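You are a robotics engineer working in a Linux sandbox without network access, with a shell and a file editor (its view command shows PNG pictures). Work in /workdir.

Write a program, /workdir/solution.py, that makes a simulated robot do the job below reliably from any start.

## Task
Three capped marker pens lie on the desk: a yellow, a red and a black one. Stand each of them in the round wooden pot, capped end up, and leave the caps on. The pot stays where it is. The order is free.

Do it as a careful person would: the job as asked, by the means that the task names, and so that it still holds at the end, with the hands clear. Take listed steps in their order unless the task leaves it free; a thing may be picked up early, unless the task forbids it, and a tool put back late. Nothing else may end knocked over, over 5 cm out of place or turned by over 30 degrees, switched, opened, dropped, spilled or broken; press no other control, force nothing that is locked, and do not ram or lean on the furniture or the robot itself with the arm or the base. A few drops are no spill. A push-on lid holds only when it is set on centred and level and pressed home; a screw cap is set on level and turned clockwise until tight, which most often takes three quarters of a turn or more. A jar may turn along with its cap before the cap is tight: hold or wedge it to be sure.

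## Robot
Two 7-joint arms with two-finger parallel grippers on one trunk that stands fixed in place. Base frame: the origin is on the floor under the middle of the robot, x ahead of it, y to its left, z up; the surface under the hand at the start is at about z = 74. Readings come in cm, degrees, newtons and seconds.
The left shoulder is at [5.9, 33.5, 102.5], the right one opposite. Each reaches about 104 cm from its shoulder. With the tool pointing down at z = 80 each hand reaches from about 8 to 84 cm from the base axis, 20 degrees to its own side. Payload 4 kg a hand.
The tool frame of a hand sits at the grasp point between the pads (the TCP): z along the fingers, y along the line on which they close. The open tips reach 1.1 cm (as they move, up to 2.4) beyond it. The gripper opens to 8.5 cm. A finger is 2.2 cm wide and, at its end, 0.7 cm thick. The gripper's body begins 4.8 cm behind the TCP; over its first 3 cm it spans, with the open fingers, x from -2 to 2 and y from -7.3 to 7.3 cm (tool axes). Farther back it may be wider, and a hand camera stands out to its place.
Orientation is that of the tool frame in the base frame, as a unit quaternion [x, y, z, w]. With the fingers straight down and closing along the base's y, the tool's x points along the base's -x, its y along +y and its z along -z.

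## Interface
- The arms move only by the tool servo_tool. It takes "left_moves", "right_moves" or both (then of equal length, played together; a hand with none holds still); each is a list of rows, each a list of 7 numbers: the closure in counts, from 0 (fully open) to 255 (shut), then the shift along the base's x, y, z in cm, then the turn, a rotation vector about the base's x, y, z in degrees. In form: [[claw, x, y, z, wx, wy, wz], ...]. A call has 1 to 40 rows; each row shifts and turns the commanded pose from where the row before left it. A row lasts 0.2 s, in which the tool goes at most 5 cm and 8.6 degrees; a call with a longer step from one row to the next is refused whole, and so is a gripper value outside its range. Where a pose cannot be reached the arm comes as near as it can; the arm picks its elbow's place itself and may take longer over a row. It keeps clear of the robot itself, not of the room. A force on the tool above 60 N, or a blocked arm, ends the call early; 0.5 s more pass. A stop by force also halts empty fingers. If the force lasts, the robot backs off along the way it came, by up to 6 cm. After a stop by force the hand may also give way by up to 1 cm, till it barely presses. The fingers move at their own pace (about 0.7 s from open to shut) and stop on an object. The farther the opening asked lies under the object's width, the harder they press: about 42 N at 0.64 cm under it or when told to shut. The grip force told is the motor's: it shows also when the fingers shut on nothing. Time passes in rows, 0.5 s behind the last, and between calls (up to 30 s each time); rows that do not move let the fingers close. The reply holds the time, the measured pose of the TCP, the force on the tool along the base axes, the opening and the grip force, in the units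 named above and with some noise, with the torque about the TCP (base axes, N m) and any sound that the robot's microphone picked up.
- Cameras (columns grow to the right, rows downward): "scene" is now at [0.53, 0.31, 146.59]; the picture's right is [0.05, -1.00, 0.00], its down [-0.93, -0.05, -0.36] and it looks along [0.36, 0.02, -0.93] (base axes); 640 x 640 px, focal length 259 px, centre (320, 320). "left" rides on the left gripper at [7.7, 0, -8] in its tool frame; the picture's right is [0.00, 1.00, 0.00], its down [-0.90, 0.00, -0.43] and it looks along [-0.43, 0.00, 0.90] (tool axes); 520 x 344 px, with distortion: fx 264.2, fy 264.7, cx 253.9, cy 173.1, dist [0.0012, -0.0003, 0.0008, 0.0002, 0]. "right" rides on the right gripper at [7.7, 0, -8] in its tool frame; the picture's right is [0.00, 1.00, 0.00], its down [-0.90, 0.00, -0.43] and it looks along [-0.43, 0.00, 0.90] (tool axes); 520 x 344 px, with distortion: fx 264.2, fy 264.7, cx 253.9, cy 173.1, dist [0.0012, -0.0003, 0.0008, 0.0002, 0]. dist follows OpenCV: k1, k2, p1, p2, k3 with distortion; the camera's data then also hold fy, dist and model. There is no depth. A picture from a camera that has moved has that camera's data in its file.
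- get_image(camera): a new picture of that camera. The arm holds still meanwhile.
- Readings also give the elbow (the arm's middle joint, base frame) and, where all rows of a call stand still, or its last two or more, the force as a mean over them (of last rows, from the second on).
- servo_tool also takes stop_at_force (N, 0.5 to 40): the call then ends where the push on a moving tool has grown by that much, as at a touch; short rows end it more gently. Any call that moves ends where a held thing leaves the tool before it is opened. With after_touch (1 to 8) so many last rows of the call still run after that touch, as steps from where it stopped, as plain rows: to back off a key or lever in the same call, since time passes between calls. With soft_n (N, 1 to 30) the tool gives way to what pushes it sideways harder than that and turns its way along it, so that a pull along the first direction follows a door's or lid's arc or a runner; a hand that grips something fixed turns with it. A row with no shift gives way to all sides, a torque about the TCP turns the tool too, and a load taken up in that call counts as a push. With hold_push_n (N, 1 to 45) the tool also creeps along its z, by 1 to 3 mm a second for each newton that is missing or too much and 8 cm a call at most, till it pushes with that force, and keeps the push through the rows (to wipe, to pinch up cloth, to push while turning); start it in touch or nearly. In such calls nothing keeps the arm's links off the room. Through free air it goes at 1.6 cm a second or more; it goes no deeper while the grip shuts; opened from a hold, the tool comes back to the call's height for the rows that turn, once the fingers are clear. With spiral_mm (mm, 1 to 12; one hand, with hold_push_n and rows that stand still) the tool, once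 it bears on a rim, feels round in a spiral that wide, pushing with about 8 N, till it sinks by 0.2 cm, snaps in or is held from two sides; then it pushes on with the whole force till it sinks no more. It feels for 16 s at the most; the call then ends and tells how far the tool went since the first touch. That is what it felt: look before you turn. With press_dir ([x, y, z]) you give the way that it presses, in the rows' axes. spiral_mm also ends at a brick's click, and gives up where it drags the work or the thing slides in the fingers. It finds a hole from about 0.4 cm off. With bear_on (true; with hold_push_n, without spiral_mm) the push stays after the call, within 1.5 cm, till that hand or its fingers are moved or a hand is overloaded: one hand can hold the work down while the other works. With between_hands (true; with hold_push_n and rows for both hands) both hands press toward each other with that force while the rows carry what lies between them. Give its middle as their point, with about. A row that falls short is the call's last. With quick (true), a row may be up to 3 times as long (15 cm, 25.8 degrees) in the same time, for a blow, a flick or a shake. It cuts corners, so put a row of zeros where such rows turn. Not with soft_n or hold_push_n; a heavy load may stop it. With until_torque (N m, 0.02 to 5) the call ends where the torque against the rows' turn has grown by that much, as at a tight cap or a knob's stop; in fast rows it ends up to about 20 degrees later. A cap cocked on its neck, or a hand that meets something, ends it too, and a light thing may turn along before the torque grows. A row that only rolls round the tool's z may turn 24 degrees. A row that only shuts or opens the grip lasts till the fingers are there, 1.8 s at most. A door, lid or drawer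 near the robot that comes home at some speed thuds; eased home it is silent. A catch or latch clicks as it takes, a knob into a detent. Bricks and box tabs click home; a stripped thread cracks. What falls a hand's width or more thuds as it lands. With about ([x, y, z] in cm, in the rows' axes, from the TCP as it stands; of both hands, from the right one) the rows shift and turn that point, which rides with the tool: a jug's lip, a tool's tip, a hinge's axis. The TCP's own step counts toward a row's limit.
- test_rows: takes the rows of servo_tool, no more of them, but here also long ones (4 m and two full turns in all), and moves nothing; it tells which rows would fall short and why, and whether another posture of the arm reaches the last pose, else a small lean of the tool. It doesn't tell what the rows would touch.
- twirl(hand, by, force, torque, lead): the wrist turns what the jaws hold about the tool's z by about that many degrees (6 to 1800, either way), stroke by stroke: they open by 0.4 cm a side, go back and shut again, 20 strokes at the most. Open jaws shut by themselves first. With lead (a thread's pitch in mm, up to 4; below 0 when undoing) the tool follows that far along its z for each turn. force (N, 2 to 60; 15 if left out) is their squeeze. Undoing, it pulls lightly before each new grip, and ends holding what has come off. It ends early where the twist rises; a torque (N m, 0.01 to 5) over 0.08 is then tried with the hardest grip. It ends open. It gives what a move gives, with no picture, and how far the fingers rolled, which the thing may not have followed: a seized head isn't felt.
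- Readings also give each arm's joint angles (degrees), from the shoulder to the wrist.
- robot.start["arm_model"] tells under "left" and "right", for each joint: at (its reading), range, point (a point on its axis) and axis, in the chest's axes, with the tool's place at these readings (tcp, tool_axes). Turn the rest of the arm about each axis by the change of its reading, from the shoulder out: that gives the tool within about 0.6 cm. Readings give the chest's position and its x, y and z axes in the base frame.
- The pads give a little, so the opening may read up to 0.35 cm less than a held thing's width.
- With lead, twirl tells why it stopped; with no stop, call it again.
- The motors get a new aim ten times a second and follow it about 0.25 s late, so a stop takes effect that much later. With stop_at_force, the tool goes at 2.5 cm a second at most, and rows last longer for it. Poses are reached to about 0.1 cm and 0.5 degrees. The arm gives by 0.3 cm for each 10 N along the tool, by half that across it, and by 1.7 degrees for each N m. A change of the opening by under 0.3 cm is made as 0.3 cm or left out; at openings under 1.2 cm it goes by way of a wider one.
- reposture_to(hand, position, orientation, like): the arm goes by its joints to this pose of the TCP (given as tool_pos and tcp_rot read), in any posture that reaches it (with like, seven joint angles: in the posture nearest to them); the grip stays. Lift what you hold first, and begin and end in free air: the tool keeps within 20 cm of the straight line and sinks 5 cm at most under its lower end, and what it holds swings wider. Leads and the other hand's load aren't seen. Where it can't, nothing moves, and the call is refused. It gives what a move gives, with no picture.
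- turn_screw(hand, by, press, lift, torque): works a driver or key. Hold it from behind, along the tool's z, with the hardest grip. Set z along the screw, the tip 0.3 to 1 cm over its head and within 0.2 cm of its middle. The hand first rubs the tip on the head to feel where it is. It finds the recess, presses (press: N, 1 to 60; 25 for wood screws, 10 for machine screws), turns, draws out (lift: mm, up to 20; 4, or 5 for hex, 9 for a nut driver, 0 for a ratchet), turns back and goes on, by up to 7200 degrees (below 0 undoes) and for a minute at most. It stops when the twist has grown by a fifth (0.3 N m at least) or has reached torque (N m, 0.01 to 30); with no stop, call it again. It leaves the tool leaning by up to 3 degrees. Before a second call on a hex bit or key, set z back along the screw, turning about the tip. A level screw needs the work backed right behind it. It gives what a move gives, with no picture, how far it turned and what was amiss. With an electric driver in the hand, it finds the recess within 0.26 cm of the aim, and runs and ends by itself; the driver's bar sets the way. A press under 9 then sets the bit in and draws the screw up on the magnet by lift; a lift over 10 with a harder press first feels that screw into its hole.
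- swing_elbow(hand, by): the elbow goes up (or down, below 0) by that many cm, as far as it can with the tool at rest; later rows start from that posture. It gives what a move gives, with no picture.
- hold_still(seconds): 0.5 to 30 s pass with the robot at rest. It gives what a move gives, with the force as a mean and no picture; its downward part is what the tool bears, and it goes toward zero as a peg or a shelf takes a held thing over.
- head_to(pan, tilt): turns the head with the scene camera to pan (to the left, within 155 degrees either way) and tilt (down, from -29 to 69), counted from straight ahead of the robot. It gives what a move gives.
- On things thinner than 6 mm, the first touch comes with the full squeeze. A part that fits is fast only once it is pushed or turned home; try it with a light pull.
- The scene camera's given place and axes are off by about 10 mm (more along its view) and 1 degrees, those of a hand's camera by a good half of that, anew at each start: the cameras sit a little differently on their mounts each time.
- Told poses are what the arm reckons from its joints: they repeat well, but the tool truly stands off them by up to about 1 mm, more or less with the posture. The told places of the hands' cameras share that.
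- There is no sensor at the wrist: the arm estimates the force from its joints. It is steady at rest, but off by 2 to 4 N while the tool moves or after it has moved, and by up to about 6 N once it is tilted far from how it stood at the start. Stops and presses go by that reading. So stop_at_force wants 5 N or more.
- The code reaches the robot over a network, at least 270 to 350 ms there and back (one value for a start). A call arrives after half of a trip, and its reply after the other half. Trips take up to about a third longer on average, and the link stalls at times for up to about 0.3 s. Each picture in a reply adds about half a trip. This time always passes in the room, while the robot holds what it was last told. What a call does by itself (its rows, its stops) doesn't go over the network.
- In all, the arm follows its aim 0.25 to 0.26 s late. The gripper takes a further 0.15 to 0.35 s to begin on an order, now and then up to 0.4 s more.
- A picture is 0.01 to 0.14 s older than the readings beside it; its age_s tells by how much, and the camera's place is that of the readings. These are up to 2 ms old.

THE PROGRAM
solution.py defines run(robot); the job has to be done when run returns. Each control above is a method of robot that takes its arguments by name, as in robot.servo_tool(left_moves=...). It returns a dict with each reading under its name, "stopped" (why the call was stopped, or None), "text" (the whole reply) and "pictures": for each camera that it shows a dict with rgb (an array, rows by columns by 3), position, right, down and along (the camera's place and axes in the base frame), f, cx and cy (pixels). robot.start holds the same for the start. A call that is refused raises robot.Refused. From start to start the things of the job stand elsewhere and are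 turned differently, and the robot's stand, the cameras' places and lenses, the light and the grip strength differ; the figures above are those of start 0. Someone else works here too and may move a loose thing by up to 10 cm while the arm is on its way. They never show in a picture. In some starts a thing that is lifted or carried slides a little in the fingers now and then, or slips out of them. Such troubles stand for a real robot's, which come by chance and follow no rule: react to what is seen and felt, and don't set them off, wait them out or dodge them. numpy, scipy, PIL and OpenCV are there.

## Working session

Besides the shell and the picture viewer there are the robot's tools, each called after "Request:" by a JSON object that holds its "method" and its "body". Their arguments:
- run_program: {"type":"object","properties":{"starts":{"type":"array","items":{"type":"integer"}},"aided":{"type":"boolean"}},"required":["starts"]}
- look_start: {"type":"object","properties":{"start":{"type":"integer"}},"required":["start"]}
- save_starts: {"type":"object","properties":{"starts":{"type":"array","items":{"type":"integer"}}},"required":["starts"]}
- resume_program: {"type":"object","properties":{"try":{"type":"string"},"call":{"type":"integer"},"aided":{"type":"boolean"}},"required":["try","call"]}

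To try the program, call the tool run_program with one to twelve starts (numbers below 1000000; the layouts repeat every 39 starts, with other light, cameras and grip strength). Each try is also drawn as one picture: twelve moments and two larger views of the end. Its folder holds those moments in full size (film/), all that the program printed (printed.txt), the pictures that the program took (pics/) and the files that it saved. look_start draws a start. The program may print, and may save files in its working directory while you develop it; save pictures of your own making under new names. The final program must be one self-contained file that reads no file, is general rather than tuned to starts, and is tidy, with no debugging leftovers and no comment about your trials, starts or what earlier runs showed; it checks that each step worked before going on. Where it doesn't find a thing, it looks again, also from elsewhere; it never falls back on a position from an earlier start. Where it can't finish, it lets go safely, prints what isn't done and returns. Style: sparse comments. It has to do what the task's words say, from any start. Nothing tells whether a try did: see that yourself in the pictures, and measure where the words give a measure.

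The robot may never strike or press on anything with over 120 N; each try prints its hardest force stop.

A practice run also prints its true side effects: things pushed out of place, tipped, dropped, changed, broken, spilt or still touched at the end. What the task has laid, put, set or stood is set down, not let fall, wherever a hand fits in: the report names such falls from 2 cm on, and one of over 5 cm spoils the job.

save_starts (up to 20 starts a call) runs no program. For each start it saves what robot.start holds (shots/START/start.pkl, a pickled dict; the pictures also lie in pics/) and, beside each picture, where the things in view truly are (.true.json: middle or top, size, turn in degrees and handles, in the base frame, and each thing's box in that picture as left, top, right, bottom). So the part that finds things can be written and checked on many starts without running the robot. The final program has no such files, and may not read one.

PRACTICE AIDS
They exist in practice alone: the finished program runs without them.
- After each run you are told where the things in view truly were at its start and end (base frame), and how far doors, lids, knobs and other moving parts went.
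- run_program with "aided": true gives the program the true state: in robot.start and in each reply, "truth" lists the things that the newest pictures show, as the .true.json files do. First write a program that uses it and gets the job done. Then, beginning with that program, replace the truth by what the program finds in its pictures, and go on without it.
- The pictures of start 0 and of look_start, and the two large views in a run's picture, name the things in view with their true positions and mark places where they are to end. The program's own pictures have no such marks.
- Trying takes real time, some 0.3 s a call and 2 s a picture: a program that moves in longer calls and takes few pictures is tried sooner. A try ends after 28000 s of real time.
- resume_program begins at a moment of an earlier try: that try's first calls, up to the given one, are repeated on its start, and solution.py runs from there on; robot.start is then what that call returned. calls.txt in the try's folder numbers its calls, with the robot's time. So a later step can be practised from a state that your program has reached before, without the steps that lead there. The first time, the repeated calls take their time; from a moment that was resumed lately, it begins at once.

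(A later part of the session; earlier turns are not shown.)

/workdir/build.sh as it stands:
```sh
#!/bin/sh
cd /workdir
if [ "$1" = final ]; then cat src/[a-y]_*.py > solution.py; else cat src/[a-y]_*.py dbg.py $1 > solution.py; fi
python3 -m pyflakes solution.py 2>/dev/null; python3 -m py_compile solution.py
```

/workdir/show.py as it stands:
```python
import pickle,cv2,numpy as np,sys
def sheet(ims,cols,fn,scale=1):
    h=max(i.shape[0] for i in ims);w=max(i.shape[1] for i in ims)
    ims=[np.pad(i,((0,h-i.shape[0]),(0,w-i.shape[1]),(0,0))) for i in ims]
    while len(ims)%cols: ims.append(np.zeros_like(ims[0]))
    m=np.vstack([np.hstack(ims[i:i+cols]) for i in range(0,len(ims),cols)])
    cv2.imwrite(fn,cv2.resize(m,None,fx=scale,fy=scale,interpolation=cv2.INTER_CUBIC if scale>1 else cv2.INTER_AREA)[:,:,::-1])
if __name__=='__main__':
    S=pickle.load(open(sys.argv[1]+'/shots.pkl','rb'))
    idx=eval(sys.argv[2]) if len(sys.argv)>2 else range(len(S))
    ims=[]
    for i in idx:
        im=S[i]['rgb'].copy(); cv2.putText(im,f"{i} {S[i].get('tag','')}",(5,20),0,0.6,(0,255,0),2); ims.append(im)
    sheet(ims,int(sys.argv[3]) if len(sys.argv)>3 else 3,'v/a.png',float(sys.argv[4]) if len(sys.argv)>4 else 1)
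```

Request:
{"method": "run_program", "body": {"starts": [300,301,302,303,304,305,306,307,308,309,310,311]}}

```text
start 300: the program ran to its end; ended at 389 s after 150 calls; force stops 0; side effects: none; picture: runs/019_start300/film.png
truly, at the start (base frame, cm): marker pen middle [35.0, 10.9, 74.7], turned 0.0 degrees; pen pot top [43.0, 0.0, 75.2], turned 0.0 degrees; marker pen middle [35.8, -20.5, 74.7], turned -1.0 degrees; marker pen middle [25.9, -25.6, 74.7], turned 0.0 degrees; computer mouse middle [42.4, -39.1, 76.5], turned -150.0 degrees; burl pen pot middle [43.0, 0.0, 79.1], turned 0.0 degrees; marker cap middle [35.0, 5.0, 74.8], turned 0.0 degrees; mouse mat middle [38.4, -37.6, 74.1], turned -4.0 degrees; tablet computer middle [55.7, 7.7, 84.1], turned -89.0 degrees; toy elephant middle [70.4, -23.4, 84.7], turned -70.0 degrees; audio interface monitor knob middle [66.1, -26.0, 78.2], turned to 135.0 degrees (shut 0.0, open 270.0); near screen middle [71.7, -28.5, 113.6], turned -103.0 degrees; marker cap middle [35.7, -26.4, 74.8], turned -1.0 degrees; three-way outlet splitter middle [60.2, -56.9, 75.4], turned 8.0 degrees; marker cap middle [25.9, -31.5, 74.8], turned 0.0 degrees; interface lead middle [60.8, -15.3, 74.5]
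truly, at the end (base frame, cm): marker pen middle [40.8, 1.6, 81.3], turned -158.0 degrees; pen pot top [43.0, 0.0, 75.2], turned 0.0 degrees; marker pen middle [44.0, 2.5, 81.3], turned -168.0 degrees; marker pen middle [41.2, -2.1, 81.3], turned 171.0 degrees; little desk lamp middle [59.8, 56.0, 101.7], turned 0.0 degrees; headphones middle [39.1, 46.5, 78.6], turned -160.0 degrees; computer mouse middle [42.4, -39.1, 76.5], turned -150.0 degrees; mug middle [57.8, 38.2, 80.8], turned -55.0 degrees; mouse mat middle [38.4, -37.6, 74.1], turned -4.0 degrees; near screen middle [71.7, -28.5, 113.6], turned -103.0 degrees; far screen middle [71.2, 26.7, 113.6], turned -74.0 degrees; three-way outlet splitter middle [60.2, -56.9, 75.4], turned 8.0 degrees; toy elephant middle [70.4, -23.4, 84.7], turned -70.0 degrees; marker cap middle [44.6, 3.9, 87.0], turned -168.0 degrees; marker cap middle [40.4, -3.5, 87.0], turned 171.0 degrees; audio interface monitor knob middle [66.1, -26.0, 78.2], turned to 135.0 degrees (shut 0.0, open 270.0)
truly, parts that move: audio interface monitor knob turns from 0 (shut) to 270 (open) degrees: 135 at the start, 135 to 135 on the way, 135 at the end; audio interface gain knob turns from 0 (shut) to 270 (open) degrees: 0 at the start, 0 to 0 on the way, 0 at the end; audio interface phantom switch turns from 0 (shut) to 50 (open) degrees: -0 at the start, -0 to -0 on the way, -0 at the end; far screen power button slides from 0 (shut) to 2 (open) mm: -0 at the start, -0 to -0 on the way, -0 at the end
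all three pens stand in the pot

start 301: the program ran to its end; ended at 361 s after 151 calls; force stops 0; side effects: none; picture: runs/019_start301/film.png
truly, at the start (base frame, cm): marker pen middle [40.0, 10.9, 74.7], turned 0.0 degrees; pen pot top [48.0, 0.0, 75.2], turned 0.0 degrees; marker pen middle [40.8, -20.5, 74.7], turned -1.0 degrees; marker pen middle [30.9, -25.6, 74.7], turned 0.0 degrees; tablet power button middle [64.2, 18.7, 94.1], slid to -0.0 (shut 0.0, open 0.1); tablet computer middle [60.7, 7.7, 84.1], turned -89.0 degrees; burl pen pot middle [48.0, 0.0, 79.1], turned 0.0 degrees; computer mouse middle [47.4, -39.1, 76.5], turned -150.0 degrees; marker cap middle [40.7, -26.4, 74.8], turned -1.0 degrees; marker cap middle [40.0, 5.0, 74.8], turned 0.0 degrees; mouse mat middle [43.4, -37.6, 74.1], turned -4.0 degrees; near screen middle [76.7, -28.5, 113.6], turned -103.0 degrees; marker cap middle [30.9, -31.5, 74.8], turned 0.0 degrees; far screen middle [76.2, 26.7, 113.6], turned -74.0 degrees; toy elephant middle [75.4, -23.4, 84.7], turned -70.0 degrees; audio interface monitor knob middle [71.1, -26.0, 78.2], turned to 135.0 degrees (shut 0.0, open 270.0)
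truly, at the end (base frame, cm): marker pen middle [45.5, 1.2, 81.3], turned 180.0 degrees; pen pot top [48.0, 0.0, 75.2], turned 0.0 degrees; marker pen middle [48.8, 2.7, 81.3], turned -167.0 degrees; marker pen middle [46.4, -2.1, 81.3], turned 176.0 degrees; headphones middle [44.1, 46.5, 78.6], turned -160.0 degrees; little desk lamp middle [64.8, 56.0, 101.7], turned 0.0 degrees; computer mouse middle [47.4, -39.1, 76.5], turned -150.0 degrees; mouse mat middle [43.4, -37.6, 74.1], turned -4.0 degrees; mug middle [62.8, 38.2, 80.8], turned -55.0 degrees; tablet power button middle [64.2, 18.7, 94.1], slid to -0.0 (shut 0.0, open 0.1); near screen middle [76.7, -28.5, 113.6], turned -103.0 degrees; far screen middle [76.2, 26.7, 113.6], turned -74.0 degrees; marker cap middle [45.8, -3.7, 86.9], turned 176.0 degrees
truly, parts that move: tablet power button slides from 0 (shut) to 1 (open) mm: -0 at the start, -0 to -0 on the way, -0 at the end; audio interface monitor knob turns from 0 (shut) to 270 (open) degrees: 135 at the start, 135 to 135 on the way, 135 at the end; audio interface phantom switch turns from 0 (shut) to 50 (open) degrees: -0 at the start, -0 to -0 on the way, -0 at the end; audio interface gain knob turns from 0 (shut) to 270 (open) degrees: 0 at the start, 0 to 0 on the way, 0 at the end; far screen power button slides from 0 (shut) to 2 (open) mm: -0 at the start, -0 to -0 on the way, -0 at the end
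all three pens stand in the pot

start 302: the program ran to its end; ended at 427 s after 182 calls; force stops 0; side effects: none; picture: runs/019_start302/film.png
truly, at the start (base frame, cm): marker pen middle [35.0, 15.9, 74.7], turned 0.0 degrees; pen pot top [43.0, 5.0, 75.2], turned 0.0 degrees; marker pen middle [35.8, -15.5, 74.7], turned -1.0 degrees; marker pen middle [25.9, -20.6, 74.7], turned 0.0 degrees; tablet power button middle [59.2, 23.7, 94.1], slid to -0.0 (shut 0.0, open 0.1); tablet computer middle [55.7, 12.7, 84.1], turned -89.0 degrees; near screen middle [71.7, -23.5, 113.6], turned -103.0 degrees; computer mouse middle [42.4, -34.1, 76.5], turned -150.0 degrees; burl pen pot middle [43.0, 5.0, 79.1], turned 0.0 degrees; mouse mat middle [38.4, -32.6, 74.1], turned -4.0 degrees; marker cap middle [35.7, -21.4, 74.8], turned -1.0 degrees; marker cap middle [35.0, 10.0, 74.8], turned 0.0 degrees; toy elephant middle [70.4, -18.4, 84.7], turned -70.0 degrees; audio interface monitor knob middle [66.1, -21.0, 78.2], turned to 135.0 degrees (shut 0.0, open 270.0); far screen middle [71.2, 31.7, 113.6], turned -74.0 degrees; audio interface phantom switch middle [65.6, -13.5, 78.0], turned to -0.0 degrees (shut 0.0, open 50.0)
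truly, at the end (base frame, cm): marker pen middle [41.2, 2.9, 81.3], turned 177.0 degrees; pen pot top [43.0, 5.0, 75.2], turned 0.0 degrees; marker pen middle [44.0, 7.5, 81.3], turned -167.0 degrees; headphones middle [39.1, 51.5, 78.6], turned -160.0 degrees; tablet power button middle [59.2, 23.7, 94.1], slid to -0.0 (shut 0.0, open 0.1); little desk lamp middle [59.8, 61.0, 101.7], turned 0.0 degrees; computer mouse middle [42.4, -34.1, 76.5], turned -150.0 degrees; mug middle [57.8, 43.2, 80.8], turned -55.0 degrees; far screen middle [71.2, 31.7, 113.6], turned -74.0 degrees; mouse mat middle [38.4, -32.6, 74.1], turned -4.0 degrees; near screen middle [71.7, -23.5, 113.6], turned -103.0 degrees; marker cap middle [44.6, 9.0, 87.0], turned -167.0 degrees; marker cap middle [39.0, 6.6, 87.0], turned -178.0 degrees; three-way outlet splitter middle [60.2, -51.9, 75.4], turned 8.0 degrees; tablet computer middle [55.7, 12.7, 84.1], turned -89.0 degrees
truly, parts that move: tablet power button slides from 0 (shut) to 1 (open) mm: -0 at the start, -0 to -0 on the way, -0 at the end; audio interface monitor knob turns from 0 (shut) to 270 (open) degrees: 135 at the start, 135 to 135 on the way, 135 at the end; audio interface phantom switch turns from 0 (shut) to 50 (open) degrees: -0 at the start, -0 to -0 on the way, -0 at the end; audio interface gain knob turns from 0 (shut) to 270 (open) degrees: 0 at the start, 0 to 0 on the way, 0 at the end
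all three pens stand in the pot

start 303: the program ran to its end; ended at 378 s after 155 calls; force stops 0; side effects: none; picture: runs/019_start303/film.png
truly, at the start (base frame, cm): marker pen middle [40.0, 15.9, 74.7], turned 0.0 degrees; pen pot top [48.0, 5.0, 75.2], turned 0.0 degrees; marker pen middle [40.8, -15.5, 74.7], turned -1.0 degrees; marker pen middle [30.9, -20.6, 74.7], turned 0.0 degrees; tablet power button middle [64.2, 23.7, 94.1], slid to -0.0 (shut 0.0, open 0.1); tablet computer middle [60.7, 12.7, 84.1], turned -89.0 degrees; burl pen pot middle [48.0, 5.0, 79.1], turned 0.0 degrees; computer mouse middle [47.4, -34.1, 76.5], turned -150.0 degrees; marker cap middle [40.0, 10.0, 74.8], turned 0.0 degrees; near screen middle [76.7, -23.5, 113.6], turned -103.0 degrees; toy elephant middle [75.4, -18.4, 84.7], turned -70.0 degrees; mouse mat middle [43.4, -32.6, 74.1], turned -4.0 degrees; audio interface monitor knob middle [71.1, -21.0, 78.2], turned to 135.0 degrees (shut 0.0, open 270.0); marker cap middle [40.7, -21.4, 74.8], turned -1.0 degrees; audio interface phantom switch middle [70.6, -13.5, 78.0], turned to -0.0 degrees (shut 0.0, open 50.0); far screen middle [76.2, 31.7, 113.6], turned -74.0 degrees
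truly, at the end (base frame, cm): marker pen middle [45.5, 6.2, 81.2], turned -176.0 degrees; pen pot top [48.0, 5.0, 75.2], turned 0.0 degrees; marker pen middle [49.1, 7.5, 81.3], turned -171.0 degrees; headphones middle [44.1, 51.5, 78.6], turned -160.0 degrees; tablet power button middle [64.2, 23.7, 94.1], slid to -0.0 (shut 0.0, open 0.1); computer mouse middle [47.4, -34.1, 76.5], turned -150.0 degrees; mouse mat middle [43.4, -32.6, 74.1], turned -4.0 degrees; little desk lamp middle [64.8, 61.0, 101.7], turned 0.0 degrees; mug middle [62.8, 43.2, 80.8], turned -55.0 degrees; far screen middle [76.2, 31.7, 113.6], turned -74.0 degrees; marker cap middle [49.9, 8.8, 87.0], turned -171.0 degrees; marker cap middle [44.0, 6.8, 86.9], turned -176.0 degrees; near screen middle [76.7, -23.5, 113.6], turned -103.0 degrees; three-way outlet splitter middle [65.2, -51.9, 75.4], turned 8.0 degrees
truly, parts that move: tablet power button slides from 0 (shut) to 1 (open) mm: -0 at the start, -0 to -0 on the way, -0 at the end; audio interface monitor knob turns from 0 (shut) to 270 (open) degrees: 135 at the start, 135 to 135 on the way, 135 at the end; audio interface phantom switch turns from 0 (shut) to 50 (open) degrees: -0 at the start, -0 to -0 on the way, -0 at the end; audio interface gain knob turns from 0 (shut) to 270 (open) degrees: 0 at the start, 0 to 0 on the way, 0 at the end
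all three pens stand in the pot

start 304: the program ran to its end; ended at 418 s after 179 calls; force stops 0; side effects: none; picture: runs/019_start304/film.png
truly, at the start (base frame, cm): marker pen middle [35.0, 15.9, 74.7], turned 0.0 degrees; pen pot top [43.0, 5.0, 75.2], turned 0.0 degrees; marker pen middle [35.8, -15.5, 74.7], turned -1.0 degrees; marker pen middle [25.9, -20.6, 74.7], turned 0.0 degrees; tablet power button middle [59.2, 23.7, 94.1], slid to -0.0 (shut 0.0, open 0.1); toy elephant middle [70.4, -18.4, 84.7], turned -70.0 degrees; audio interface monitor knob middle [66.1, -21.0, 78.2], turned to 135.0 degrees (shut 0.0, open 270.0); computer mouse middle [42.4, -34.1, 76.5], turned -150.0 degrees; near screen middle [71.7, -23.5, 113.6], turned -103.0 degrees; tablet computer middle [55.7, 12.7, 84.1], turned -89.0 degrees; burl pen pot middle [43.0, 5.0, 79.1], turned 0.0 degrees; mouse mat middle [38.4, -32.6, 74.1], turned -4.0 degrees; audio interface phantom switch middle [65.6, -13.5, 78.0], turned to -0.0 degrees (shut 0.0, open 50.0); three-way outlet splitter middle [60.2, -51.9, 75.4], turned 8.0 degrees; marker cap middle [35.7, -21.4, 74.8], turned -1.0 degrees; interface lead middle [60.8, -10.3, 74.5]
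truly, at the end (base frame, cm): marker pen middle [43.2, 2.7, 81.1], turned -158.0 degrees; pen pot top [43.0, 5.0, 75.2], turned 0.0 degrees; marker pen middle [43.8, 7.6, 81.3], turned -169.0 degrees; headphones middle [39.1, 51.5, 78.6], turned -160.0 degrees; tablet power button middle [59.2, 23.7, 94.1], slid to -0.0 (shut 0.0, open 0.1); little desk lamp middle [59.8, 61.0, 101.7], turned 0.0 degrees; computer mouse middle [42.4, -34.1, 76.5], turned -150.0 degrees; mug middle [57.8, 43.2, 80.8], turned -55.0 degrees; far screen middle [71.2, 31.7, 113.6], turned -74.0 degrees; mouse mat middle [38.4, -32.6, 74.1], turned -4.0 degrees; near screen middle [71.7, -23.5, 113.6], turned -103.0 degrees; marker cap middle [44.6, 8.9, 87.0], turned -169.0 degrees; marker cap middle [39.2, 6.6, 87.1], turned -179.0 degrees; three-way outlet splitter middle [60.2, -51.9, 75.4], turned 8.0 degrees; tablet computer middle [55.7, 12.7, 84.1], turned -89.0 degrees
truly, parts that move: tablet power button slides from 0 (shut) to 1 (open) mm: -0 at the start, -0 to -0 on the way, -0 at the end; audio interface monitor knob turns from 0 (shut) to 270 (open) degrees: 135 at the start, 135 to 135 on the way, 135 at the end; audio interface phantom switch turns from 0 (shut) to 50 (open) degrees: -0 at the start, -0 to -0 on the way, -0 at the end; audio interface gain knob turns from 0 (shut) to 270 (open) degrees: 0 at the start, 0 to 0 on the way, 0 at the end
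all three pens stand in the pot

start 305: the program ran to its end; ended at 366 s after 162 calls; force stops 0; side effects: none; picture: runs/019_start305/film.png
truly, at the start (base frame, cm): marker pen middle [40.0, 15.9, 74.7], turned 0.0 degrees; pen pot top [48.0, 5.0, 75.2], turned 0.0 degrees; marker pen middle [40.8, -15.5, 74.7], turned -1.0 degrees; marker pen middle [30.9, -20.6, 74.7], turned 0.0 degrees; computer mouse middle [47.4, -34.1, 76.5], turned -150.0 degrees; tablet power button middle [64.2, 23.7, 94.1], slid to -0.0 (shut 0.0, open 0.1); mouse mat middle [43.4, -32.6, 74.1], turned -4.0 degrees; near screen middle [76.7, -23.5, 113.6], turned -103.0 degrees; marker cap middle [40.7, -21.4, 74.8], turned -1.0 degrees; tablet computer middle [60.7, 12.7, 84.1], turned -89.0 degrees; burl pen pot middle [48.0, 5.0, 79.1], turned 0.0 degrees; toy elephant middle [75.4, -18.4, 84.7], turned -70.0 degrees; audio interface monitor knob middle [71.1, -21.0, 78.2], turned to 135.0 degrees (shut 0.0, open 270.0); marker cap middle [40.0, 10.0, 74.8], turned 0.0 degrees; marker cap middle [30.9, -26.5, 74.8], turned 0.0 degrees; audio interface phantom switch middle [70.6, -13.5, 78.0], turned to -0.0 degrees (shut 0.0, open 50.0)
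truly, at the end (base frame, cm): marker pen middle [50.6, 5.7, 81.3], turned 136.0 degrees; pen pot top [48.0, 5.0, 75.2], turned 0.0 degrees; marker pen middle [47.4, 7.6, 81.2], turned -175.0 degrees; marker pen middle [46.3, 2.9, 81.2], turned 176.0 degrees; headphones middle [44.1, 51.5, 78.6], turned -160.0 degrees; tablet power button middle [64.2, 23.7, 94.1], slid to -0.0 (shut 0.0, open 0.1); computer mouse middle [47.4, -34.1, 76.5], turned -150.0 degrees; mouse mat middle [43.4, -32.6, 74.1], turned -4.0 degrees; little desk lamp middle [64.8, 61.0, 101.7], turned 0.0 degrees; mug middle [62.8, 43.2, 80.8], turned -55.0 degrees; far screen middle [76.2, 31.7, 113.6], turned -74.0 degrees; marker cap middle [47.1, 9.3, 86.9], turned -175.0 degrees; near screen middle [76.7, -23.5, 113.6], turned -103.0 degrees; marker cap middle [52.1, 6.1, 87.0], turned 136.0 degrees; three-way outlet splitter middle [65.2, -51.9, 75.4], turned 8.0 degrees
truly, parts that move: tablet power button slides from 0 (shut) to 1 (open) mm: -0 at the start, -0 to -0 on the way, -0 at the end; audio interface monitor knob turns from 0 (shut) to 270 (open) degrees: 135 at the start, 135 to 135 on the way, 135 at the end; audio interface phantom switch turns from 0 (shut) to 50 (open) degrees: -0 at the start, -0 to -0 on the way, -0 at the end; audio interface gain knob turns from 0 (shut) to 270 (open) degrees: 0 at the start, 0 to 0 on the way, 0 at the end; far screen power button slides from 0 (shut) to 2 (open) mm: -0 at the start, -0 to -0 on the way, -0 at the end
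all three pens stand in the pot

start 306: the program ran to its end; ended at 526 s after 236 calls; force stops 0; side effects: none; picture: runs/019_start306/film.png
truly, at the start (base frame, cm): marker pen middle [35.0, 15.9, 74.7], turned 0.0 degrees; pen pot top [43.0, 5.0, 75.2], turned 0.0 degrees; marker pen middle [35.8, -15.5, 74.7], turned -1.0 degrees; marker pen middle [25.9, -20.6, 74.7], turned 0.0 degrees; tablet power button middle [59.2, 23.7, 94.1], slid to -0.0 (shut 0.0, open 0.1); tablet computer middle [55.7, 12.7, 84.1], turned -89.0 degrees; burl pen pot middle [43.0, 5.0, 79.1], turned 0.0 degrees; far screen middle [71.2, 31.7, 113.6], turned -74.0 degrees; near screen middle [71.7, -23.5, 113.6], turned -103.0 degrees; computer mouse middle [42.4, -34.1, 76.5], turned -150.0 degrees; marker cap middle [35.0, 10.0, 74.8], turned 0.0 degrees; mouse mat middle [38.4, -32.6, 74.1], turned -4.0 degrees; marker cap middle [35.7, -21.4, 74.8], turned -1.0 degrees; mug middle [57.8, 43.2, 80.8], turned -55.0 degrees; toy elephant middle [70.4, -18.4, 84.7], turned -70.0 degrees; audio interface monitor knob middle [66.1, -21.0, 78.2], turned to 135.0 degrees (shut 0.0, open 270.0)
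truly, at the end (base frame, cm): pen pot top [43.0, 5.0, 75.2], turned 0.0 degrees; marker pen middle [44.3, 7.4, 81.3], turned -171.0 degrees; headphones middle [39.3, 51.9, 78.6], turned -160.0 degrees; tablet power button middle [59.2, 23.7, 94.1], slid to -0.0 (shut 0.0, open 0.1); little desk lamp middle [59.8, 61.0, 101.7], turned 0.0 degrees; computer mouse middle [42.4, -34.1, 76.5], turned -150.0 degrees; mug middle [57.8, 43.2, 80.8], turned -55.0 degrees; far screen middle [71.2, 31.7, 113.6], turned -74.0 degrees; mouse mat middle [38.4, -32.6, 74.1], turned -4.0 degrees; near screen middle [71.7, -23.5, 113.6], turned -103.0 degrees; marker cap middle [45.2, 8.6, 87.0], turned -171.0 degrees; three-way outlet splitter middle [60.2, -51.9, 75.4], turned 8.0 degrees; tablet computer middle [55.7, 12.7, 84.1], turned -89.0 degrees
truly, parts that move: tablet power button slides from 0 (shut) to 1 (open) mm: -0 at the start, -0 to -0 on the way, -0 at the end; audio interface monitor knob turns from 0 (shut) to 270 (open) degrees: 135 at the start, 135 to 135 on the way, 135 at the end; audio interface gain knob turns from 0 (shut) to 270 (open) degrees: 0 at the start, 0 to 0 on the way, 0 at the end; audio interface phantom switch turns from 0 (shut) to 50 (open) degrees: -0 at the start, -0 to -0 on the way, -0 at the end
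the black pen slipped out of the fingers; looking again
the black pen slipped out of the fingers; looking again
all three pens stand in the pot

start 307: the program ran to its end; ended at 424 s after 179 calls; force stops 0; side effects: none; picture: runs/019_start307/film.png
truly, at the start (base frame, cm): marker pen middle [40.0, 15.9, 74.7], turned 0.0 degrees; pen pot top [48.0, 5.0, 75.2], turned 0.0 degrees; marker pen middle [40.8, -15.5, 74.7], turned -1.0 degrees; marker pen middle [30.9, -20.6, 74.7], turned 0.0 degrees; computer mouse middle [47.4, -34.1, 76.5], turned -150.0 degrees; tablet power button middle [64.2, 23.7, 94.1], slid to -0.0 (shut 0.0, open 0.1); near screen middle [76.7, -23.5, 113.6], turned -103.0 degrees; mouse mat middle [43.4, -32.6, 74.1], turned -4.0 degrees; toy elephant middle [75.4, -18.4, 84.7], turned -70.0 degrees; audio interface monitor knob middle [71.1, -21.0, 78.2], turned to 135.0 degrees (shut 0.0, open 270.0); tablet computer middle [60.7, 12.7, 84.1], turned -89.0 degrees; burl pen pot middle [48.0, 5.0, 79.1], turned 0.0 degrees; marker cap middle [40.7, -21.4, 74.8], turned -1.0 degrees; marker cap middle [40.0, 10.0, 74.8], turned 0.0 degrees; interface lead middle [65.8, -10.3, 74.5]; three-way outlet splitter middle [65.2, -51.9, 75.4], turned 8.0 degrees
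truly, at the end (base frame, cm): marker pen middle [45.4, 4.1, 81.2], turned -150.0 degrees; pen pot top [48.0, 5.0, 75.2], turned 0.0 degrees; marker pen middle [48.4, 5.7, 80.2], turned 167.0 degrees; marker pen middle [46.8, 3.0, 81.1], turned 128.0 degrees; headphones middle [44.1, 51.5, 78.6], turned -160.0 degrees; tablet power button middle [64.2, 23.7, 94.1], slid to -0.0 (shut 0.0, open 0.1); computer mouse middle [47.4, -34.1, 76.5], turned -150.0 degrees; mouse mat middle [43.4, -32.6, 74.1], turned -4.0 degrees; little desk lamp middle [64.8, 61.0, 101.7], turned 0.0 degrees; mug middle [62.8, 43.2, 80.8], turned -55.0 degrees; far screen middle [76.2, 31.7, 113.6], turned -74.0 degrees; near screen middle [76.7, -23.5, 113.6], turned -103.0 degrees; three-way outlet splitter middle [65.2, -51.9, 75.4], turned 8.0 degrees; marker cap middle [44.5, 4.9, 84.5], turned 167.0 degrees
truly, parts that move: tablet power button slides from 0 (shut) to 1 (open) mm: -0 at the start, -0 to -0 on the way, -0 at the end; audio interface monitor knob turns from 0 (shut) to 270 (open) degrees: 135 at the start, 135 to 135 on the way, 135 at the end; audio interface gain knob turns from 0 (shut) to 270 (open) degrees: 0 at the start, 0 to 0 on the way, 0 at the end; audio interface phantom switch turns from 0 (shut) to 50 (open) degrees: -0 at the start, -0 to -0 on the way, -0 at the end
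all three pens stand in the pot

start 308: the program ran to its end; ended at 415 s after 174 calls; force stops 0; side effects: none; picture: runs/019_start308/film.png
truly, at the start (base frame, cm): marker pen middle [35.0, 15.9, 74.7], turned 0.0 degrees; pen pot top [43.0, 5.0, 75.2], turned 0.0 degrees; marker pen middle [35.8, -15.5, 74.7], turned -1.0 degrees; marker pen middle [25.9, -20.6, 74.7], turned 0.0 degrees; tablet power button middle [59.2, 23.7, 94.1], slid to -0.0 (shut 0.0, open 0.1); tablet computer middle [55.7, 12.7, 84.1], turned -89.0 degrees; near screen middle [71.7, -23.5, 113.6], turned -103.0 degrees; far screen middle [71.2, 31.7, 113.6], turned -74.0 degrees; computer mouse middle [42.4, -34.1, 76.5], turned -150.0 degrees; burl pen pot middle [43.0, 5.0, 79.1], turned 0.0 degrees; toy elephant middle [70.4, -18.4, 84.7], turned -70.0 degrees; marker cap middle [35.7, -21.4, 74.8], turned -1.0 degrees; mouse mat middle [38.4, -32.6, 74.1], turned -4.0 degrees; audio interface monitor knob middle [66.1, -21.0, 78.2], turned to 135.0 degrees (shut 0.0, open 270.0); audio interface phantom switch middle [65.6, -13.5, 78.0], turned to -0.0 degrees (shut 0.0, open 50.0); marker cap middle [35.0, 10.0, 74.8], turned 0.0 degrees
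truly, at the end (base frame, cm): marker pen middle [44.4, 3.4, 81.0], turned 169.0 degrees; pen pot top [43.0, 5.0, 75.2], turned 0.0 degrees; marker pen middle [43.7, 7.6, 81.2], turned -170.0 degrees; headphones middle [39.4, 52.1, 78.6], turned -157.0 degrees; tablet power button middle [59.2, 23.7, 94.1], slid to -0.0 (shut 0.0, open 0.1); little desk lamp middle [59.8, 61.0, 101.7], turned 0.0 degrees; computer mouse middle [42.4, -34.1, 76.5], turned -150.0 degrees; mug middle [57.8, 43.2, 80.8], turned -55.0 degrees; far screen middle [71.2, 31.7, 113.6], turned -74.0 degrees; mouse mat middle [38.4, -32.6, 74.1], turned -4.0 degrees; near screen middle [71.7, -23.5, 113.6], turned -103.0 degrees; marker cap middle [44.4, 9.1, 86.9], turned -170.0 degrees; three-way outlet splitter middle [60.2, -51.9, 75.4], turned 8.0 degrees; tablet computer middle [55.7, 12.7, 84.1], turned -89.0 degrees
truly, parts that move: tablet power button slides from 0 (shut) to 1 (open) mm: -0 at the start, -0 to -0 on the way, -0 at the end; audio interface monitor knob turns from 0 (shut) to 270 (open) degrees: 135 at the start, 135 to 135 on the way, 135 at the end; audio interface phantom switch turns from 0 (shut) to 50 (open) degrees: -0 at the start, -0 to -0 on the way, -0 at the end; audio interface gain knob turns from 0 (shut) to 270 (open) degrees: 0 at the start, 0 to 0 on the way, 0 at the end
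all three pens stand in the pot

start 309: the program ran to its end; ended at 370 s after 160 calls; force stops 0; side effects: none; picture: runs/019_start309/film.png
truly, at the start (base frame, cm): marker pen middle [40.0, 15.9, 74.7], turned 0.0 degrees; pen pot top [48.0, 5.0, 75.2], turned 0.0 degrees; marker pen middle [40.8, -15.5, 74.7], turned -1.0 degrees; marker pen middle [30.9, -20.6, 74.7], turned 0.0 degrees; tablet computer middle [60.7, 12.7, 84.1], turned -89.0 degrees; burl pen pot middle [48.0, 5.0, 79.1], turned 0.0 degrees; marker cap middle [40.0, 10.0, 74.8], turned 0.0 degrees; computer mouse middle [47.4, -34.1, 76.5], turned -150.0 degrees; marker cap middle [40.7, -21.4, 74.8], turned -1.0 degrees; mouse mat middle [43.4, -32.6, 74.1], turned -4.0 degrees; near screen middle [76.7, -23.5, 113.6], turned -103.0 degrees; marker cap middle [30.9, -26.5, 74.8], turned 0.0 degrees; toy elephant middle [75.4, -18.4, 84.7], turned -70.0 degrees; far screen middle [76.2, 31.7, 113.6], turned -74.0 degrees; audio interface monitor knob middle [71.1, -21.0, 78.2], turned to 135.0 degrees (shut 0.0, open 270.0); audio interface phantom switch middle [70.6, -13.5, 78.0], turned to -0.0 degrees (shut 0.0, open 50.0)
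truly, at the end (base frame, cm): marker pen middle [50.5, 6.2, 81.3], turned 161.0 degrees; pen pot top [48.0, 5.0, 75.2], turned 0.0 degrees; marker pen middle [47.5, 7.7, 81.3], turned -167.0 degrees; marker pen middle [46.3, 2.9, 81.3], turned 176.0 degrees; headphones middle [44.1, 51.5, 78.6], turned -160.0 degrees; computer mouse middle [47.4, -34.1, 76.5], turned -150.0 degrees; mouse mat middle [43.4, -32.6, 74.1], turned -4.0 degrees; little desk lamp middle [64.8, 61.0, 101.7], turned 0.0 degrees; mug middle [62.8, 43.2, 80.8], turned -55.0 degrees; far screen middle [76.2, 31.7, 113.6], turned -74.0 degrees; marker cap middle [47.3, 9.2, 87.0], turned -167.0 degrees; near screen middle [76.7, -23.5, 113.6], turned -103.0 degrees; marker cap middle [51.9, 6.8, 87.0], turned 161.0 degrees; three-way outlet splitter middle [65.2, -51.9, 75.4], turned 8.0 degrees
truly, parts that move: audio interface monitor knob turns from 0 (shut) to 270 (open) degrees: 135 at the start, 135 to 135 on the way, 135 at the end; audio interface phantom switch turns from 0 (shut) to 50 (open) degrees: -0 at the start, -0 to -0 on the way, -0 at the end; audio interface gain knob turns from 0 (shut) to 270 (open) degrees: 0 at the start, 0 to 0 on the way, 0 at the end; tablet power button slides from 0 (shut) to 1 (open) mm: -0 at the start, -0 to -0 on the way, -0 at the end
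all three pens stand in the pot

start 310: the program ran to its end; ended at 381 s after 156 calls; force stops 0; side effects: none; picture: runs/019_start310/film.png
truly, at the start (base frame, cm): marker pen middle [40.0, 15.9, 74.7], turned 0.0 degrees; pen pot top [48.0, 5.0, 75.2], turned 0.0 degrees; marker pen middle [40.8, -15.5, 74.7], turned -1.0 degrees; marker pen middle [30.9, -20.6, 74.7], turned 0.0 degrees; tablet power button middle [64.2, 23.7, 94.1], slid to -0.0 (shut 0.0, open 0.1); tablet computer middle [60.7, 12.7, 84.1], turned -89.0 degrees; computer mouse middle [47.4, -34.1, 76.5], turned -150.0 degrees; burl pen pot middle [48.0, 5.0, 79.1], turned 0.0 degrees; toy elephant middle [75.4, -18.4, 84.7], turned -70.0 degrees; audio interface monitor knob middle [71.1, -21.0, 78.2], turned to 135.0 degrees (shut 0.0, open 270.0); near screen middle [76.7, -23.5, 113.6], turned -103.0 degrees; mouse mat middle [43.4, -32.6, 74.1], turned -4.0 degrees; marker cap middle [40.0, 10.0, 74.8], turned 0.0 degrees; marker cap middle [40.7, -21.4, 74.8], turned -1.0 degrees; interface lead middle [65.8, -10.3, 74.5]; audio interface gain knob middle [71.1, -9.0, 78.2], turned to 0.0 degrees (shut 0.0, open 270.0)
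truly, at the end (base frame, cm): marker pen middle [45.5, 6.1, 81.3], turned -177.0 degrees; pen pot top [48.0, 5.0, 75.2], turned 0.0 degrees; headphones middle [44.1, 51.5, 78.6], turned -160.0 degrees; tablet power button middle [64.2, 23.7, 94.1], slid to -0.0 (shut 0.0, open 0.1); computer mouse middle [47.4, -34.1, 76.5], turned -150.0 degrees; mouse mat middle [43.4, -32.6, 74.1], turned -4.0 degrees; little desk lamp middle [64.8, 61.0, 101.7], turned 0.0 degrees; mug middle [62.8, 43.2, 80.8], turned -55.0 degrees; far screen middle [76.2, 31.7, 113.6], turned -74.0 degrees; marker cap middle [48.6, 9.3, 86.9], turned -176.0 degrees; marker cap middle [44.0, 6.7, 87.0], turned -177.0 degrees; near screen middle [76.7, -23.5, 113.6], turned -103.0 degrees; three-way outlet splitter middle [65.2, -51.9, 75.4], turned 8.0 degrees
truly, parts that move: tablet power button slides from 0 (shut) to 1 (open) mm: -0 at the start, -0 to -0 on the way, -0 at the end; audio interface monitor knob turns from 0 (shut) to 270 (open) degrees: 135 at the start, 135 to 135 on the way, 135 at the end; audio interface gain knob turns from 0 (shut) to 270 (open) degrees: 0 at the start, 0 to 0 on the way, 0 at the end; audio interface phantom switch turns from 0 (shut) to 50 (open) degrees: -0 at the start, -0 to -0 on the way, -0 at the end
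all three pens stand in the pot

start 311: the program ran to its end; ended at 437 s after 176 calls; force stops 0; side effects: none; picture: runs/019_start311/film.png
truly, at the start (base frame, cm): marker pen middle [40.0, 15.9, 74.7], turned 0.0 degrees; pen pot top [48.0, 5.0, 75.2], turned 0.0 degrees; marker pen middle [40.8, -15.5, 74.7], turned -1.0 degrees; marker pen middle [30.9, -20.6, 74.7], turned 0.0 degrees; tablet power button middle [64.2, 23.7, 94.1], slid to -0.0 (shut 0.0, open 0.1); tablet computer middle [60.7, 12.7, 84.1], turned -89.0 degrees; burl pen pot middle [48.0, 5.0, 79.1], turned 0.0 degrees; marker cap middle [40.7, -21.4, 74.8], turned -1.0 degrees; near screen middle [76.7, -23.5, 113.6], turned -103.0 degrees; computer mouse middle [47.4, -34.1, 76.5], turned -150.0 degrees; far screen middle [76.2, 31.7, 113.6], turned -74.0 degrees; toy elephant middle [75.4, -18.4, 84.7], turned -70.0 degrees; mouse mat middle [43.4, -32.6, 74.1], turned -4.0 degrees; marker cap middle [40.0, 10.0, 74.8], turned 0.0 degrees; audio interface monitor knob middle [71.1, -21.0, 78.2], turned to 135.0 degrees (shut 0.0, open 270.0); audio interface phantom switch middle [70.6, -13.5, 78.0], turned to -0.0 degrees (shut 0.0, open 50.0)
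truly, at the end (base frame, cm): marker pen middle [47.2, 7.6, 81.3], turned 166.0 degrees; pen pot top [48.0, 5.0, 75.2], turned 0.0 degrees; marker pen middle [49.9, 7.1, 81.3], turned 178.0 degrees; marker pen middle [46.3, 3.0, 81.2], turned -161.0 degrees; headphones middle [44.1, 51.5, 78.6], turned -160.0 degrees; tablet power button middle [64.2, 23.7, 94.1], slid to -0.0 (shut 0.0, open 0.1); computer mouse middle [47.4, -34.1, 76.5], turned -150.0 degrees; mouse mat middle [43.4, -32.6, 74.1], turned -4.0 degrees; little desk lamp middle [64.8, 61.0, 101.7], turned 0.0 degrees; mug middle [62.8, 43.2, 80.8], turned -55.0 degrees; far screen middle [76.2, 31.7, 113.6], turned -74.0 degrees; marker cap middle [46.7, 9.1, 87.0], turned 166.0 degrees; marker cap middle [50.7, 8.2, 87.1], turned 178.0 degrees; near screen middle [76.7, -23.5, 113.6], turned -103.0 degrees; three-way outlet splitter middle [65.2, -51.9, 75.4], turned 8.0 degrees
truly, parts that move: tablet power button slides from 0 (shut) to 1 (open) mm: -0 at the start, -0 to -0 on the way, -0 at the end; audio interface monitor knob turns from 0 (shut) to 270 (open) degrees: 135 at the start, 135 to 135 on the way, 135 at the end; audio interface phantom switch turns from 0 (shut) to 50 (open) degrees: -0 at the start, -0 to -0 on the way, -0 at the end; audio interface gain knob turns from 0 (shut) to 270 (open) degrees: 0 at the start, 0 to 0 on the way, 0 at the end
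the black pen slipped out of the fingers; looking again
all three pens stand in the pot
```

```bash
cd /workdir && cp solution.py final_v1.py && ls runs/019_start307/pics | tail -8; cat > ends.py <<'E'
import glob,sys,cv2,numpy as np
from show import sheet
ims=[]
for r in sorted(glob.glob(f'runs/{sys.argv[1]}*')):
    f=sorted(x for x in glob.glob(r+'/pics/*.png') if 'scene' not in x)[-1]
    im=cv2.imread(f)[:,:,::-1][20:270,110:400].copy(); cv2.putText(im,r[-3:],(4,18),0,0.6,(0,255,0),2); ims.append(im)
sheet(ims,4,'v/a.png',1.25)
E
python3 ends.py 019
```

```text
200_scene.json
200_scene.png
202_right.json
202_right.png
204_right.json
204_right.png
207_right.json
207_right.png
```

View /workdir/v/a.png

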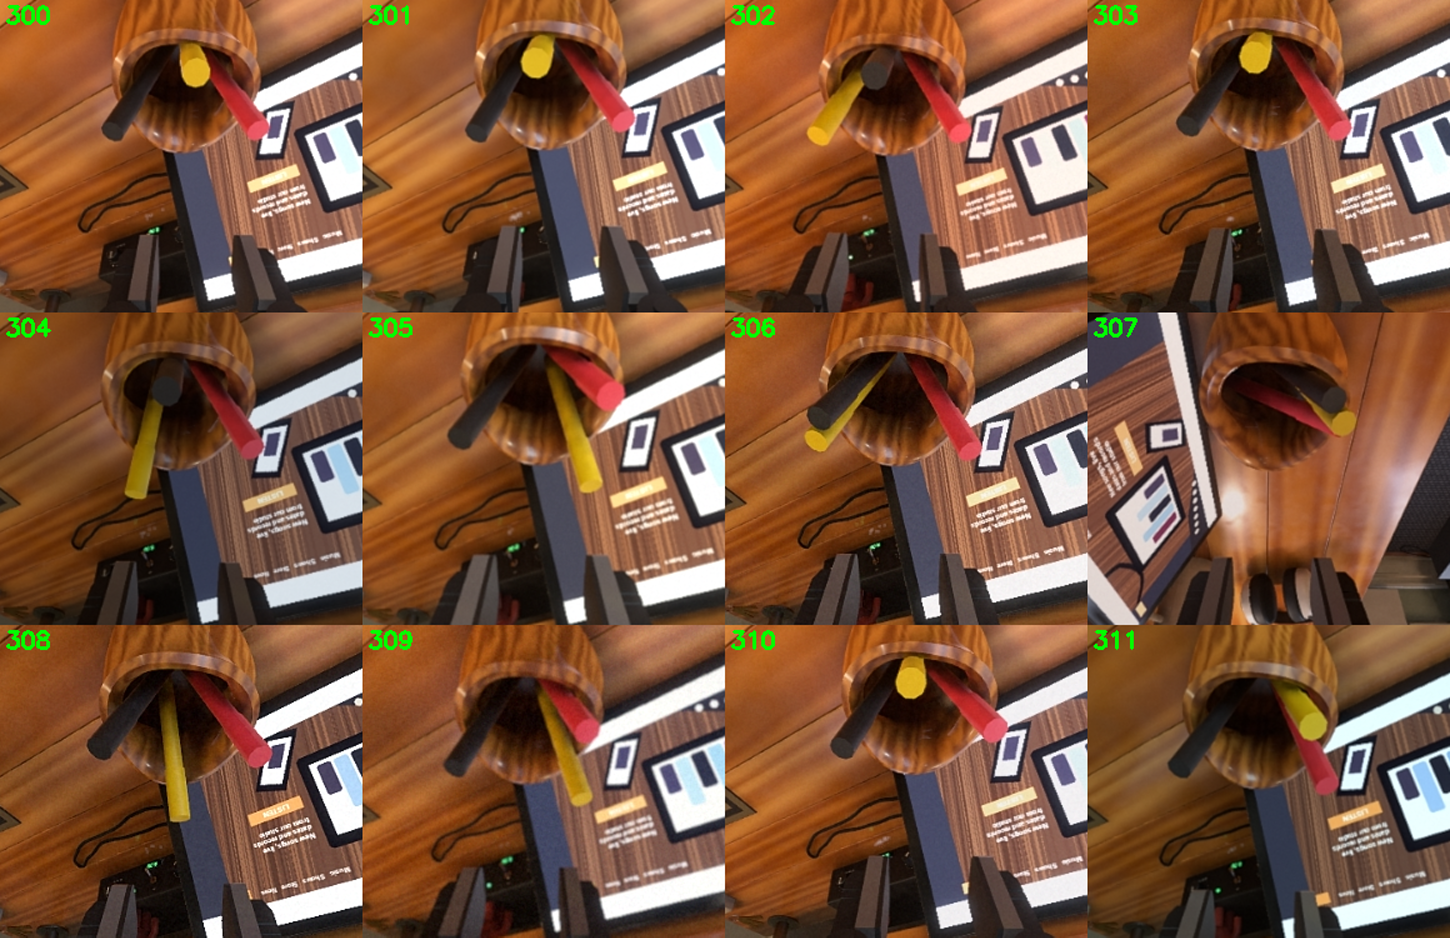

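```bash
cd /workdir && ./build.sh && ls runs/019_start307/pics/*.png | xargs -n1 basename | tr '\n' ' '
```

```text
000_left.png 000_right.png 000_scene.png 004_right.png 007_right.png 009_right.png 012_right.png 014_right.png 017_right.png 019_right.png 022_right.png 027_scene.png 030_right.png 033_right.png 037_right.png 040_right.png 044_scene.png 046_right.png 058_scene.png 059_right.png 065_scene.png 076_scene.png 079_right.png 082_right.png 087_scene.png 089_right.png 102_scene.png 103_right.png 106_scene.png 118_scene.png 121_right.png 124_right.png 127_scene.png 129_right.png 143_scene.png 146_right.png 148_scene.png 150_right.png 166_scene.png 167_right.png 174_scene.png 185_scene.png 186_right.png 191_scene.png 200_scene.png 202_right.png 204_right.png 207_right.png 
```

Request:
{"method": "run_program", "body": {"starts": [307,308,306], "aided": true}}

```text
start 307: the program ran to its end; ended at 371 s after 156 calls; force stops 0; side effects: none; picture: runs/020_start307/film.png
truly, at the start (base frame, cm): marker pen middle [40.0, 15.9, 74.7], turned 0.0 degrees; pen pot top [48.0, 5.0, 75.2], turned 0.0 degrees; marker pen middle [40.8, -15.5, 74.7], turned -1.0 degrees; marker pen middle [30.9, -20.6, 74.7], turned 0.0 degrees; computer mouse middle [47.4, -34.1, 76.5], turned -150.0 degrees; tablet power button middle [64.2, 23.7, 94.1], slid to -0.0 (shut 0.0, open 0.1); near screen middle [76.7, -23.5, 113.6], turned -103.0 degrees; mouse mat middle [43.4, -32.6, 74.1], turned -4.0 degrees; toy elephant middle [75.4, -18.4, 84.7], turned -70.0 degrees; audio interface monitor knob middle [71.1, -21.0, 78.2], turned to 135.0 degrees (shut 0.0, open 270.0); tablet computer middle [60.7, 12.7, 84.1], turned -89.0 degrees; burl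 pen pot middle [48.0, 5.0, 79.1], turned 0.0 degrees; marker cap middle [40.7, -21.4, 74.8], turned -1.0 degrees; marker cap middle [40.0, 10.0, 74.8], turned 0.0 degrees; interface lead middle [65.8, -10.3, 74.5]; three-way outlet splitter middle [65.2, -51.9, 75.4], turned 8.0 degrees
truly, at the end (base frame, cm): marker pen middle [49.2, 2.6, 81.3], turned 171.0 degrees; pen pot top [48.0, 5.0, 75.2], turned 0.0 degrees; marker pen middle [47.3, 7.7, 81.3], turned -169.0 degrees; marker pen middle [45.6, 3.5, 81.3], turned 179.0 degrees; headphones middle [44.1, 51.5, 78.6], turned -160.0 degrees; tablet power button middle [64.2, 23.7, 94.1], slid to -0.0 (shut 0.0, open 0.1); computer mouse middle [47.4, -34.1, 76.5], turned -150.0 degrees; mouse mat middle [43.4, -32.6, 74.1], turned -4.0 degrees; little desk lamp middle [64.8, 61.0, 101.7], turned 0.0 degrees; mug middle [62.8, 43.2, 80.8], turned -55.0 degrees; far screen middle [76.2, 31.7, 113.6], turned -74.0 degrees; marker cap middle [47.1, 9.2, 87.0], turned -169.0 degrees; near screen middle [76.7, -23.5, 113.6], turned -103.0 degrees; three-way outlet splitter middle [65.2, -51.9, 75.4], turned 8.0 degrees
truly, parts that move: tablet power button slides from 0 (shut) to 1 (open) mm: -0 at the start, -0 to -0 on the way, -0 at the end; audio interface monitor knob turns from 0 (shut) to 270 (open) degrees: 135 at the start, 135 to 135 on the way, 135 at the end; audio interface gain knob turns from 0 (shut) to 270 (open) degrees: 0 at the start, 0 to 0 on the way, 0 at the end; audio interface phantom switch turns from 0 (shut) to 50 (open) degrees: -0 at the start, -0 to -0 on the way, -0 at the end; far screen power button slides from 0 (shut) to 2 (open) mm: -0 at the start, -0 to -0 on the way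, -0 at the end
all three pens stand in the pot

start 308: the program ran to its end; ended at 409 s after 171 calls; force stops 0; side effects: none; picture: runs/020_start308/film.png
truly, at the start (base frame, cm): marker pen middle [35.0, 15.9, 74.7], turned 0.0 degrees; pen pot top [43.0, 5.0, 75.2], turned 0.0 degrees; marker pen middle [35.8, -15.5, 74.7], turned -1.0 degrees; marker pen middle [25.9, -20.6, 74.7], turned 0.0 degrees; tablet power button middle [59.2, 23.7, 94.1], slid to -0.0 (shut 0.0, open 0.1); tablet computer middle [55.7, 12.7, 84.1], turned -89.0 degrees; near screen middle [71.7, -23.5, 113.6], turned -103.0 degrees; far screen middle [71.2, 31.7, 113.6], turned -74.0 degrees; computer mouse middle [42.4, -34.1, 76.5], turned -150.0 degrees; burl pen pot middle [43.0, 5.0, 79.1], turned 0.0 degrees; toy elephant middle [70.4, -18.4, 84.7], turned -70.0 degrees; marker cap middle [35.7, -21.4, 74.8], turned -1.0 degrees; mouse mat middle [38.4, -32.6, 74.1], turned -4.0 degrees; audio interface monitor knob middle [66.1, -21.0, 78.2], turned to 135.0 degrees (shut 0.0, open 270.0); audio interface phantom switch middle [65.6, -13.5, 78.0], turned to -0.0 degrees (shut 0.0, open 50.0); marker cap middle [35.0, 10.0, 74.8], turned 0.0 degrees
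truly, at the end (base frame, cm): pen pot top [43.0, 5.0, 75.2], turned 0.0 degrees; marker pen middle [43.8, 7.5, 81.2], turned -174.0 degrees; marker pen middle [45.7, 4.6, 81.3], turned 149.0 degrees; headphones middle [39.2, 51.7, 78.6], turned -160.0 degrees; tablet power button middle [59.2, 23.7, 94.1], slid to -0.0 (shut 0.0, open 0.1); little desk lamp middle [59.8, 61.0, 101.7], turned 0.0 degrees; computer mouse middle [42.4, -34.1, 76.5], turned -150.0 degrees; mug middle [57.8, 43.2, 80.8], turned -55.0 degrees; far screen middle [71.2, 31.7, 113.6], turned -74.0 degrees; mouse mat middle [38.4, -32.6, 74.1], turned -4.0 degrees; near screen middle [71.7, -23.5, 113.6], turned -103.0 degrees; marker cap middle [44.7, 9.0, 86.9], turned -174.0 degrees; three-way outlet splitter middle [60.2, -51.9, 75.4], turned 8.0 degrees; tablet computer middle [55.7, 12.7, 84.1], turned -89.0 degrees; marker cap middle [47.2, 4.2, 87.0], turned 149.0 degrees
truly, parts that move: tablet power button slides from 0 (shut) to 1 (open) mm: -0 at the start, -0 to -0 on the way, -0 at the end; audio interface monitor knob turns from 0 (shut) to 270 (open) degrees: 135 at the start, 135 to 135 on the way, 135 at the end; audio interface phantom switch turns from 0 (shut) to 50 (open) degrees: -0 at the start, -0 to -0 on the way, -0 at the end; audio interface gain knob turns from 0 (shut) to 270 (open) degrees: 0 at the start, 0 to 0 on the way, 0 at the end
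all three pens stand in the pot

start 306: the program ran to its end; ended at 626 s after 268 calls; force stops 0; side effects: none; picture: runs/020_start306/film.png
truly, at the start (base frame, cm): marker pen middle [35.0, 15.9, 74.7], turned 0.0 degrees; pen pot top [43.0, 5.0, 75.2], turned 0.0 degrees; marker pen middle [35.8, -15.5, 74.7], turned -1.0 degrees; marker pen middle [25.9, -20.6, 74.7], turned 0.0 degrees; tablet power button middle [59.2, 23.7, 94.1], slid to -0.0 (shut 0.0, open 0.1); tablet computer middle [55.7, 12.7, 84.1], turned -89.0 degrees; burl pen pot middle [43.0, 5.0, 79.1], turned 0.0 degrees; far screen middle [71.2, 31.7, 113.6], turned -74.0 degrees; near screen middle [71.7, -23.5, 113.6], turned -103.0 degrees; computer mouse middle [42.4, -34.1, 76.5], turned -150.0 degrees; marker cap middle [35.0, 10.0, 74.8], turned 0.0 degrees; mouse mat middle [38.4, -32.6, 74.1], turned -4.0 degrees; marker cap middle [35.7, -21.4, 74.8], turned -1.0 degrees; mug middle [57.8, 43.2, 80.8], turned -55.0 degrees; toy elephant middle [70.4, -18.4, 84.7], turned -70.0 degrees; audio interface monitor knob middle [66.1, -21.0, 78.2], turned to 135.0 degrees (shut 0.0, open 270.0)
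truly, at the end (base frame, cm): marker pen middle [45.7, 5.5, 81.3], turned -108.0 degrees; marker pen middle [42.8, 7.7, 81.3], turned -177.0 degrees; headphones middle [39.1, 51.5, 78.6], turned -160.0 degrees; little desk lamp middle [59.8, 61.0, 101.7], turned 0.0 degrees; computer mouse middle [42.4, -34.1, 76.5], turned -150.0 degrees; mug middle [57.8, 43.2, 80.8], turned -55.0 degrees; far screen middle [71.2, 31.7, 113.6], turned -74.0 degrees; mouse mat middle [38.4, -32.6, 74.1], turned -4.0 degrees; near screen middle [71.7, -23.5, 113.6], turned -103.0 degrees; marker cap middle [42.6, 9.2, 87.0], turned -177.0 degrees; three-way outlet splitter middle [60.2, -51.9, 75.4], turned 8.0 degrees; marker cap middle [47.1, 5.9, 87.0], turned -108.0 degrees; tablet computer middle [55.7, 12.7, 84.1], turned -89.0 degrees
truly, parts that move: tablet power button slides from 0 (shut) to 1 (open) mm: -0 at the start, -0 to -0 on the way, -0 at the end; audio interface monitor knob turns from 0 (shut) to 270 (open) degrees: 135 at the start, 135 to 135 on the way, 135 at the end; audio interface gain knob turns from 0 (shut) to 270 (open) degrees: 0 at the start, 0 to 0 on the way, 0 at the end; audio interface phantom switch turns from 0 (shut) to 50 (open) degrees: -0 at the start, -0 to -0 on the way, -0 at the end
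the red pen slipped out of the fingers; looking again
the yellow pen slipped out of the fingers; looking again
the black pen slipped out of the fingers; looking again
all three pens stand in the pot
```

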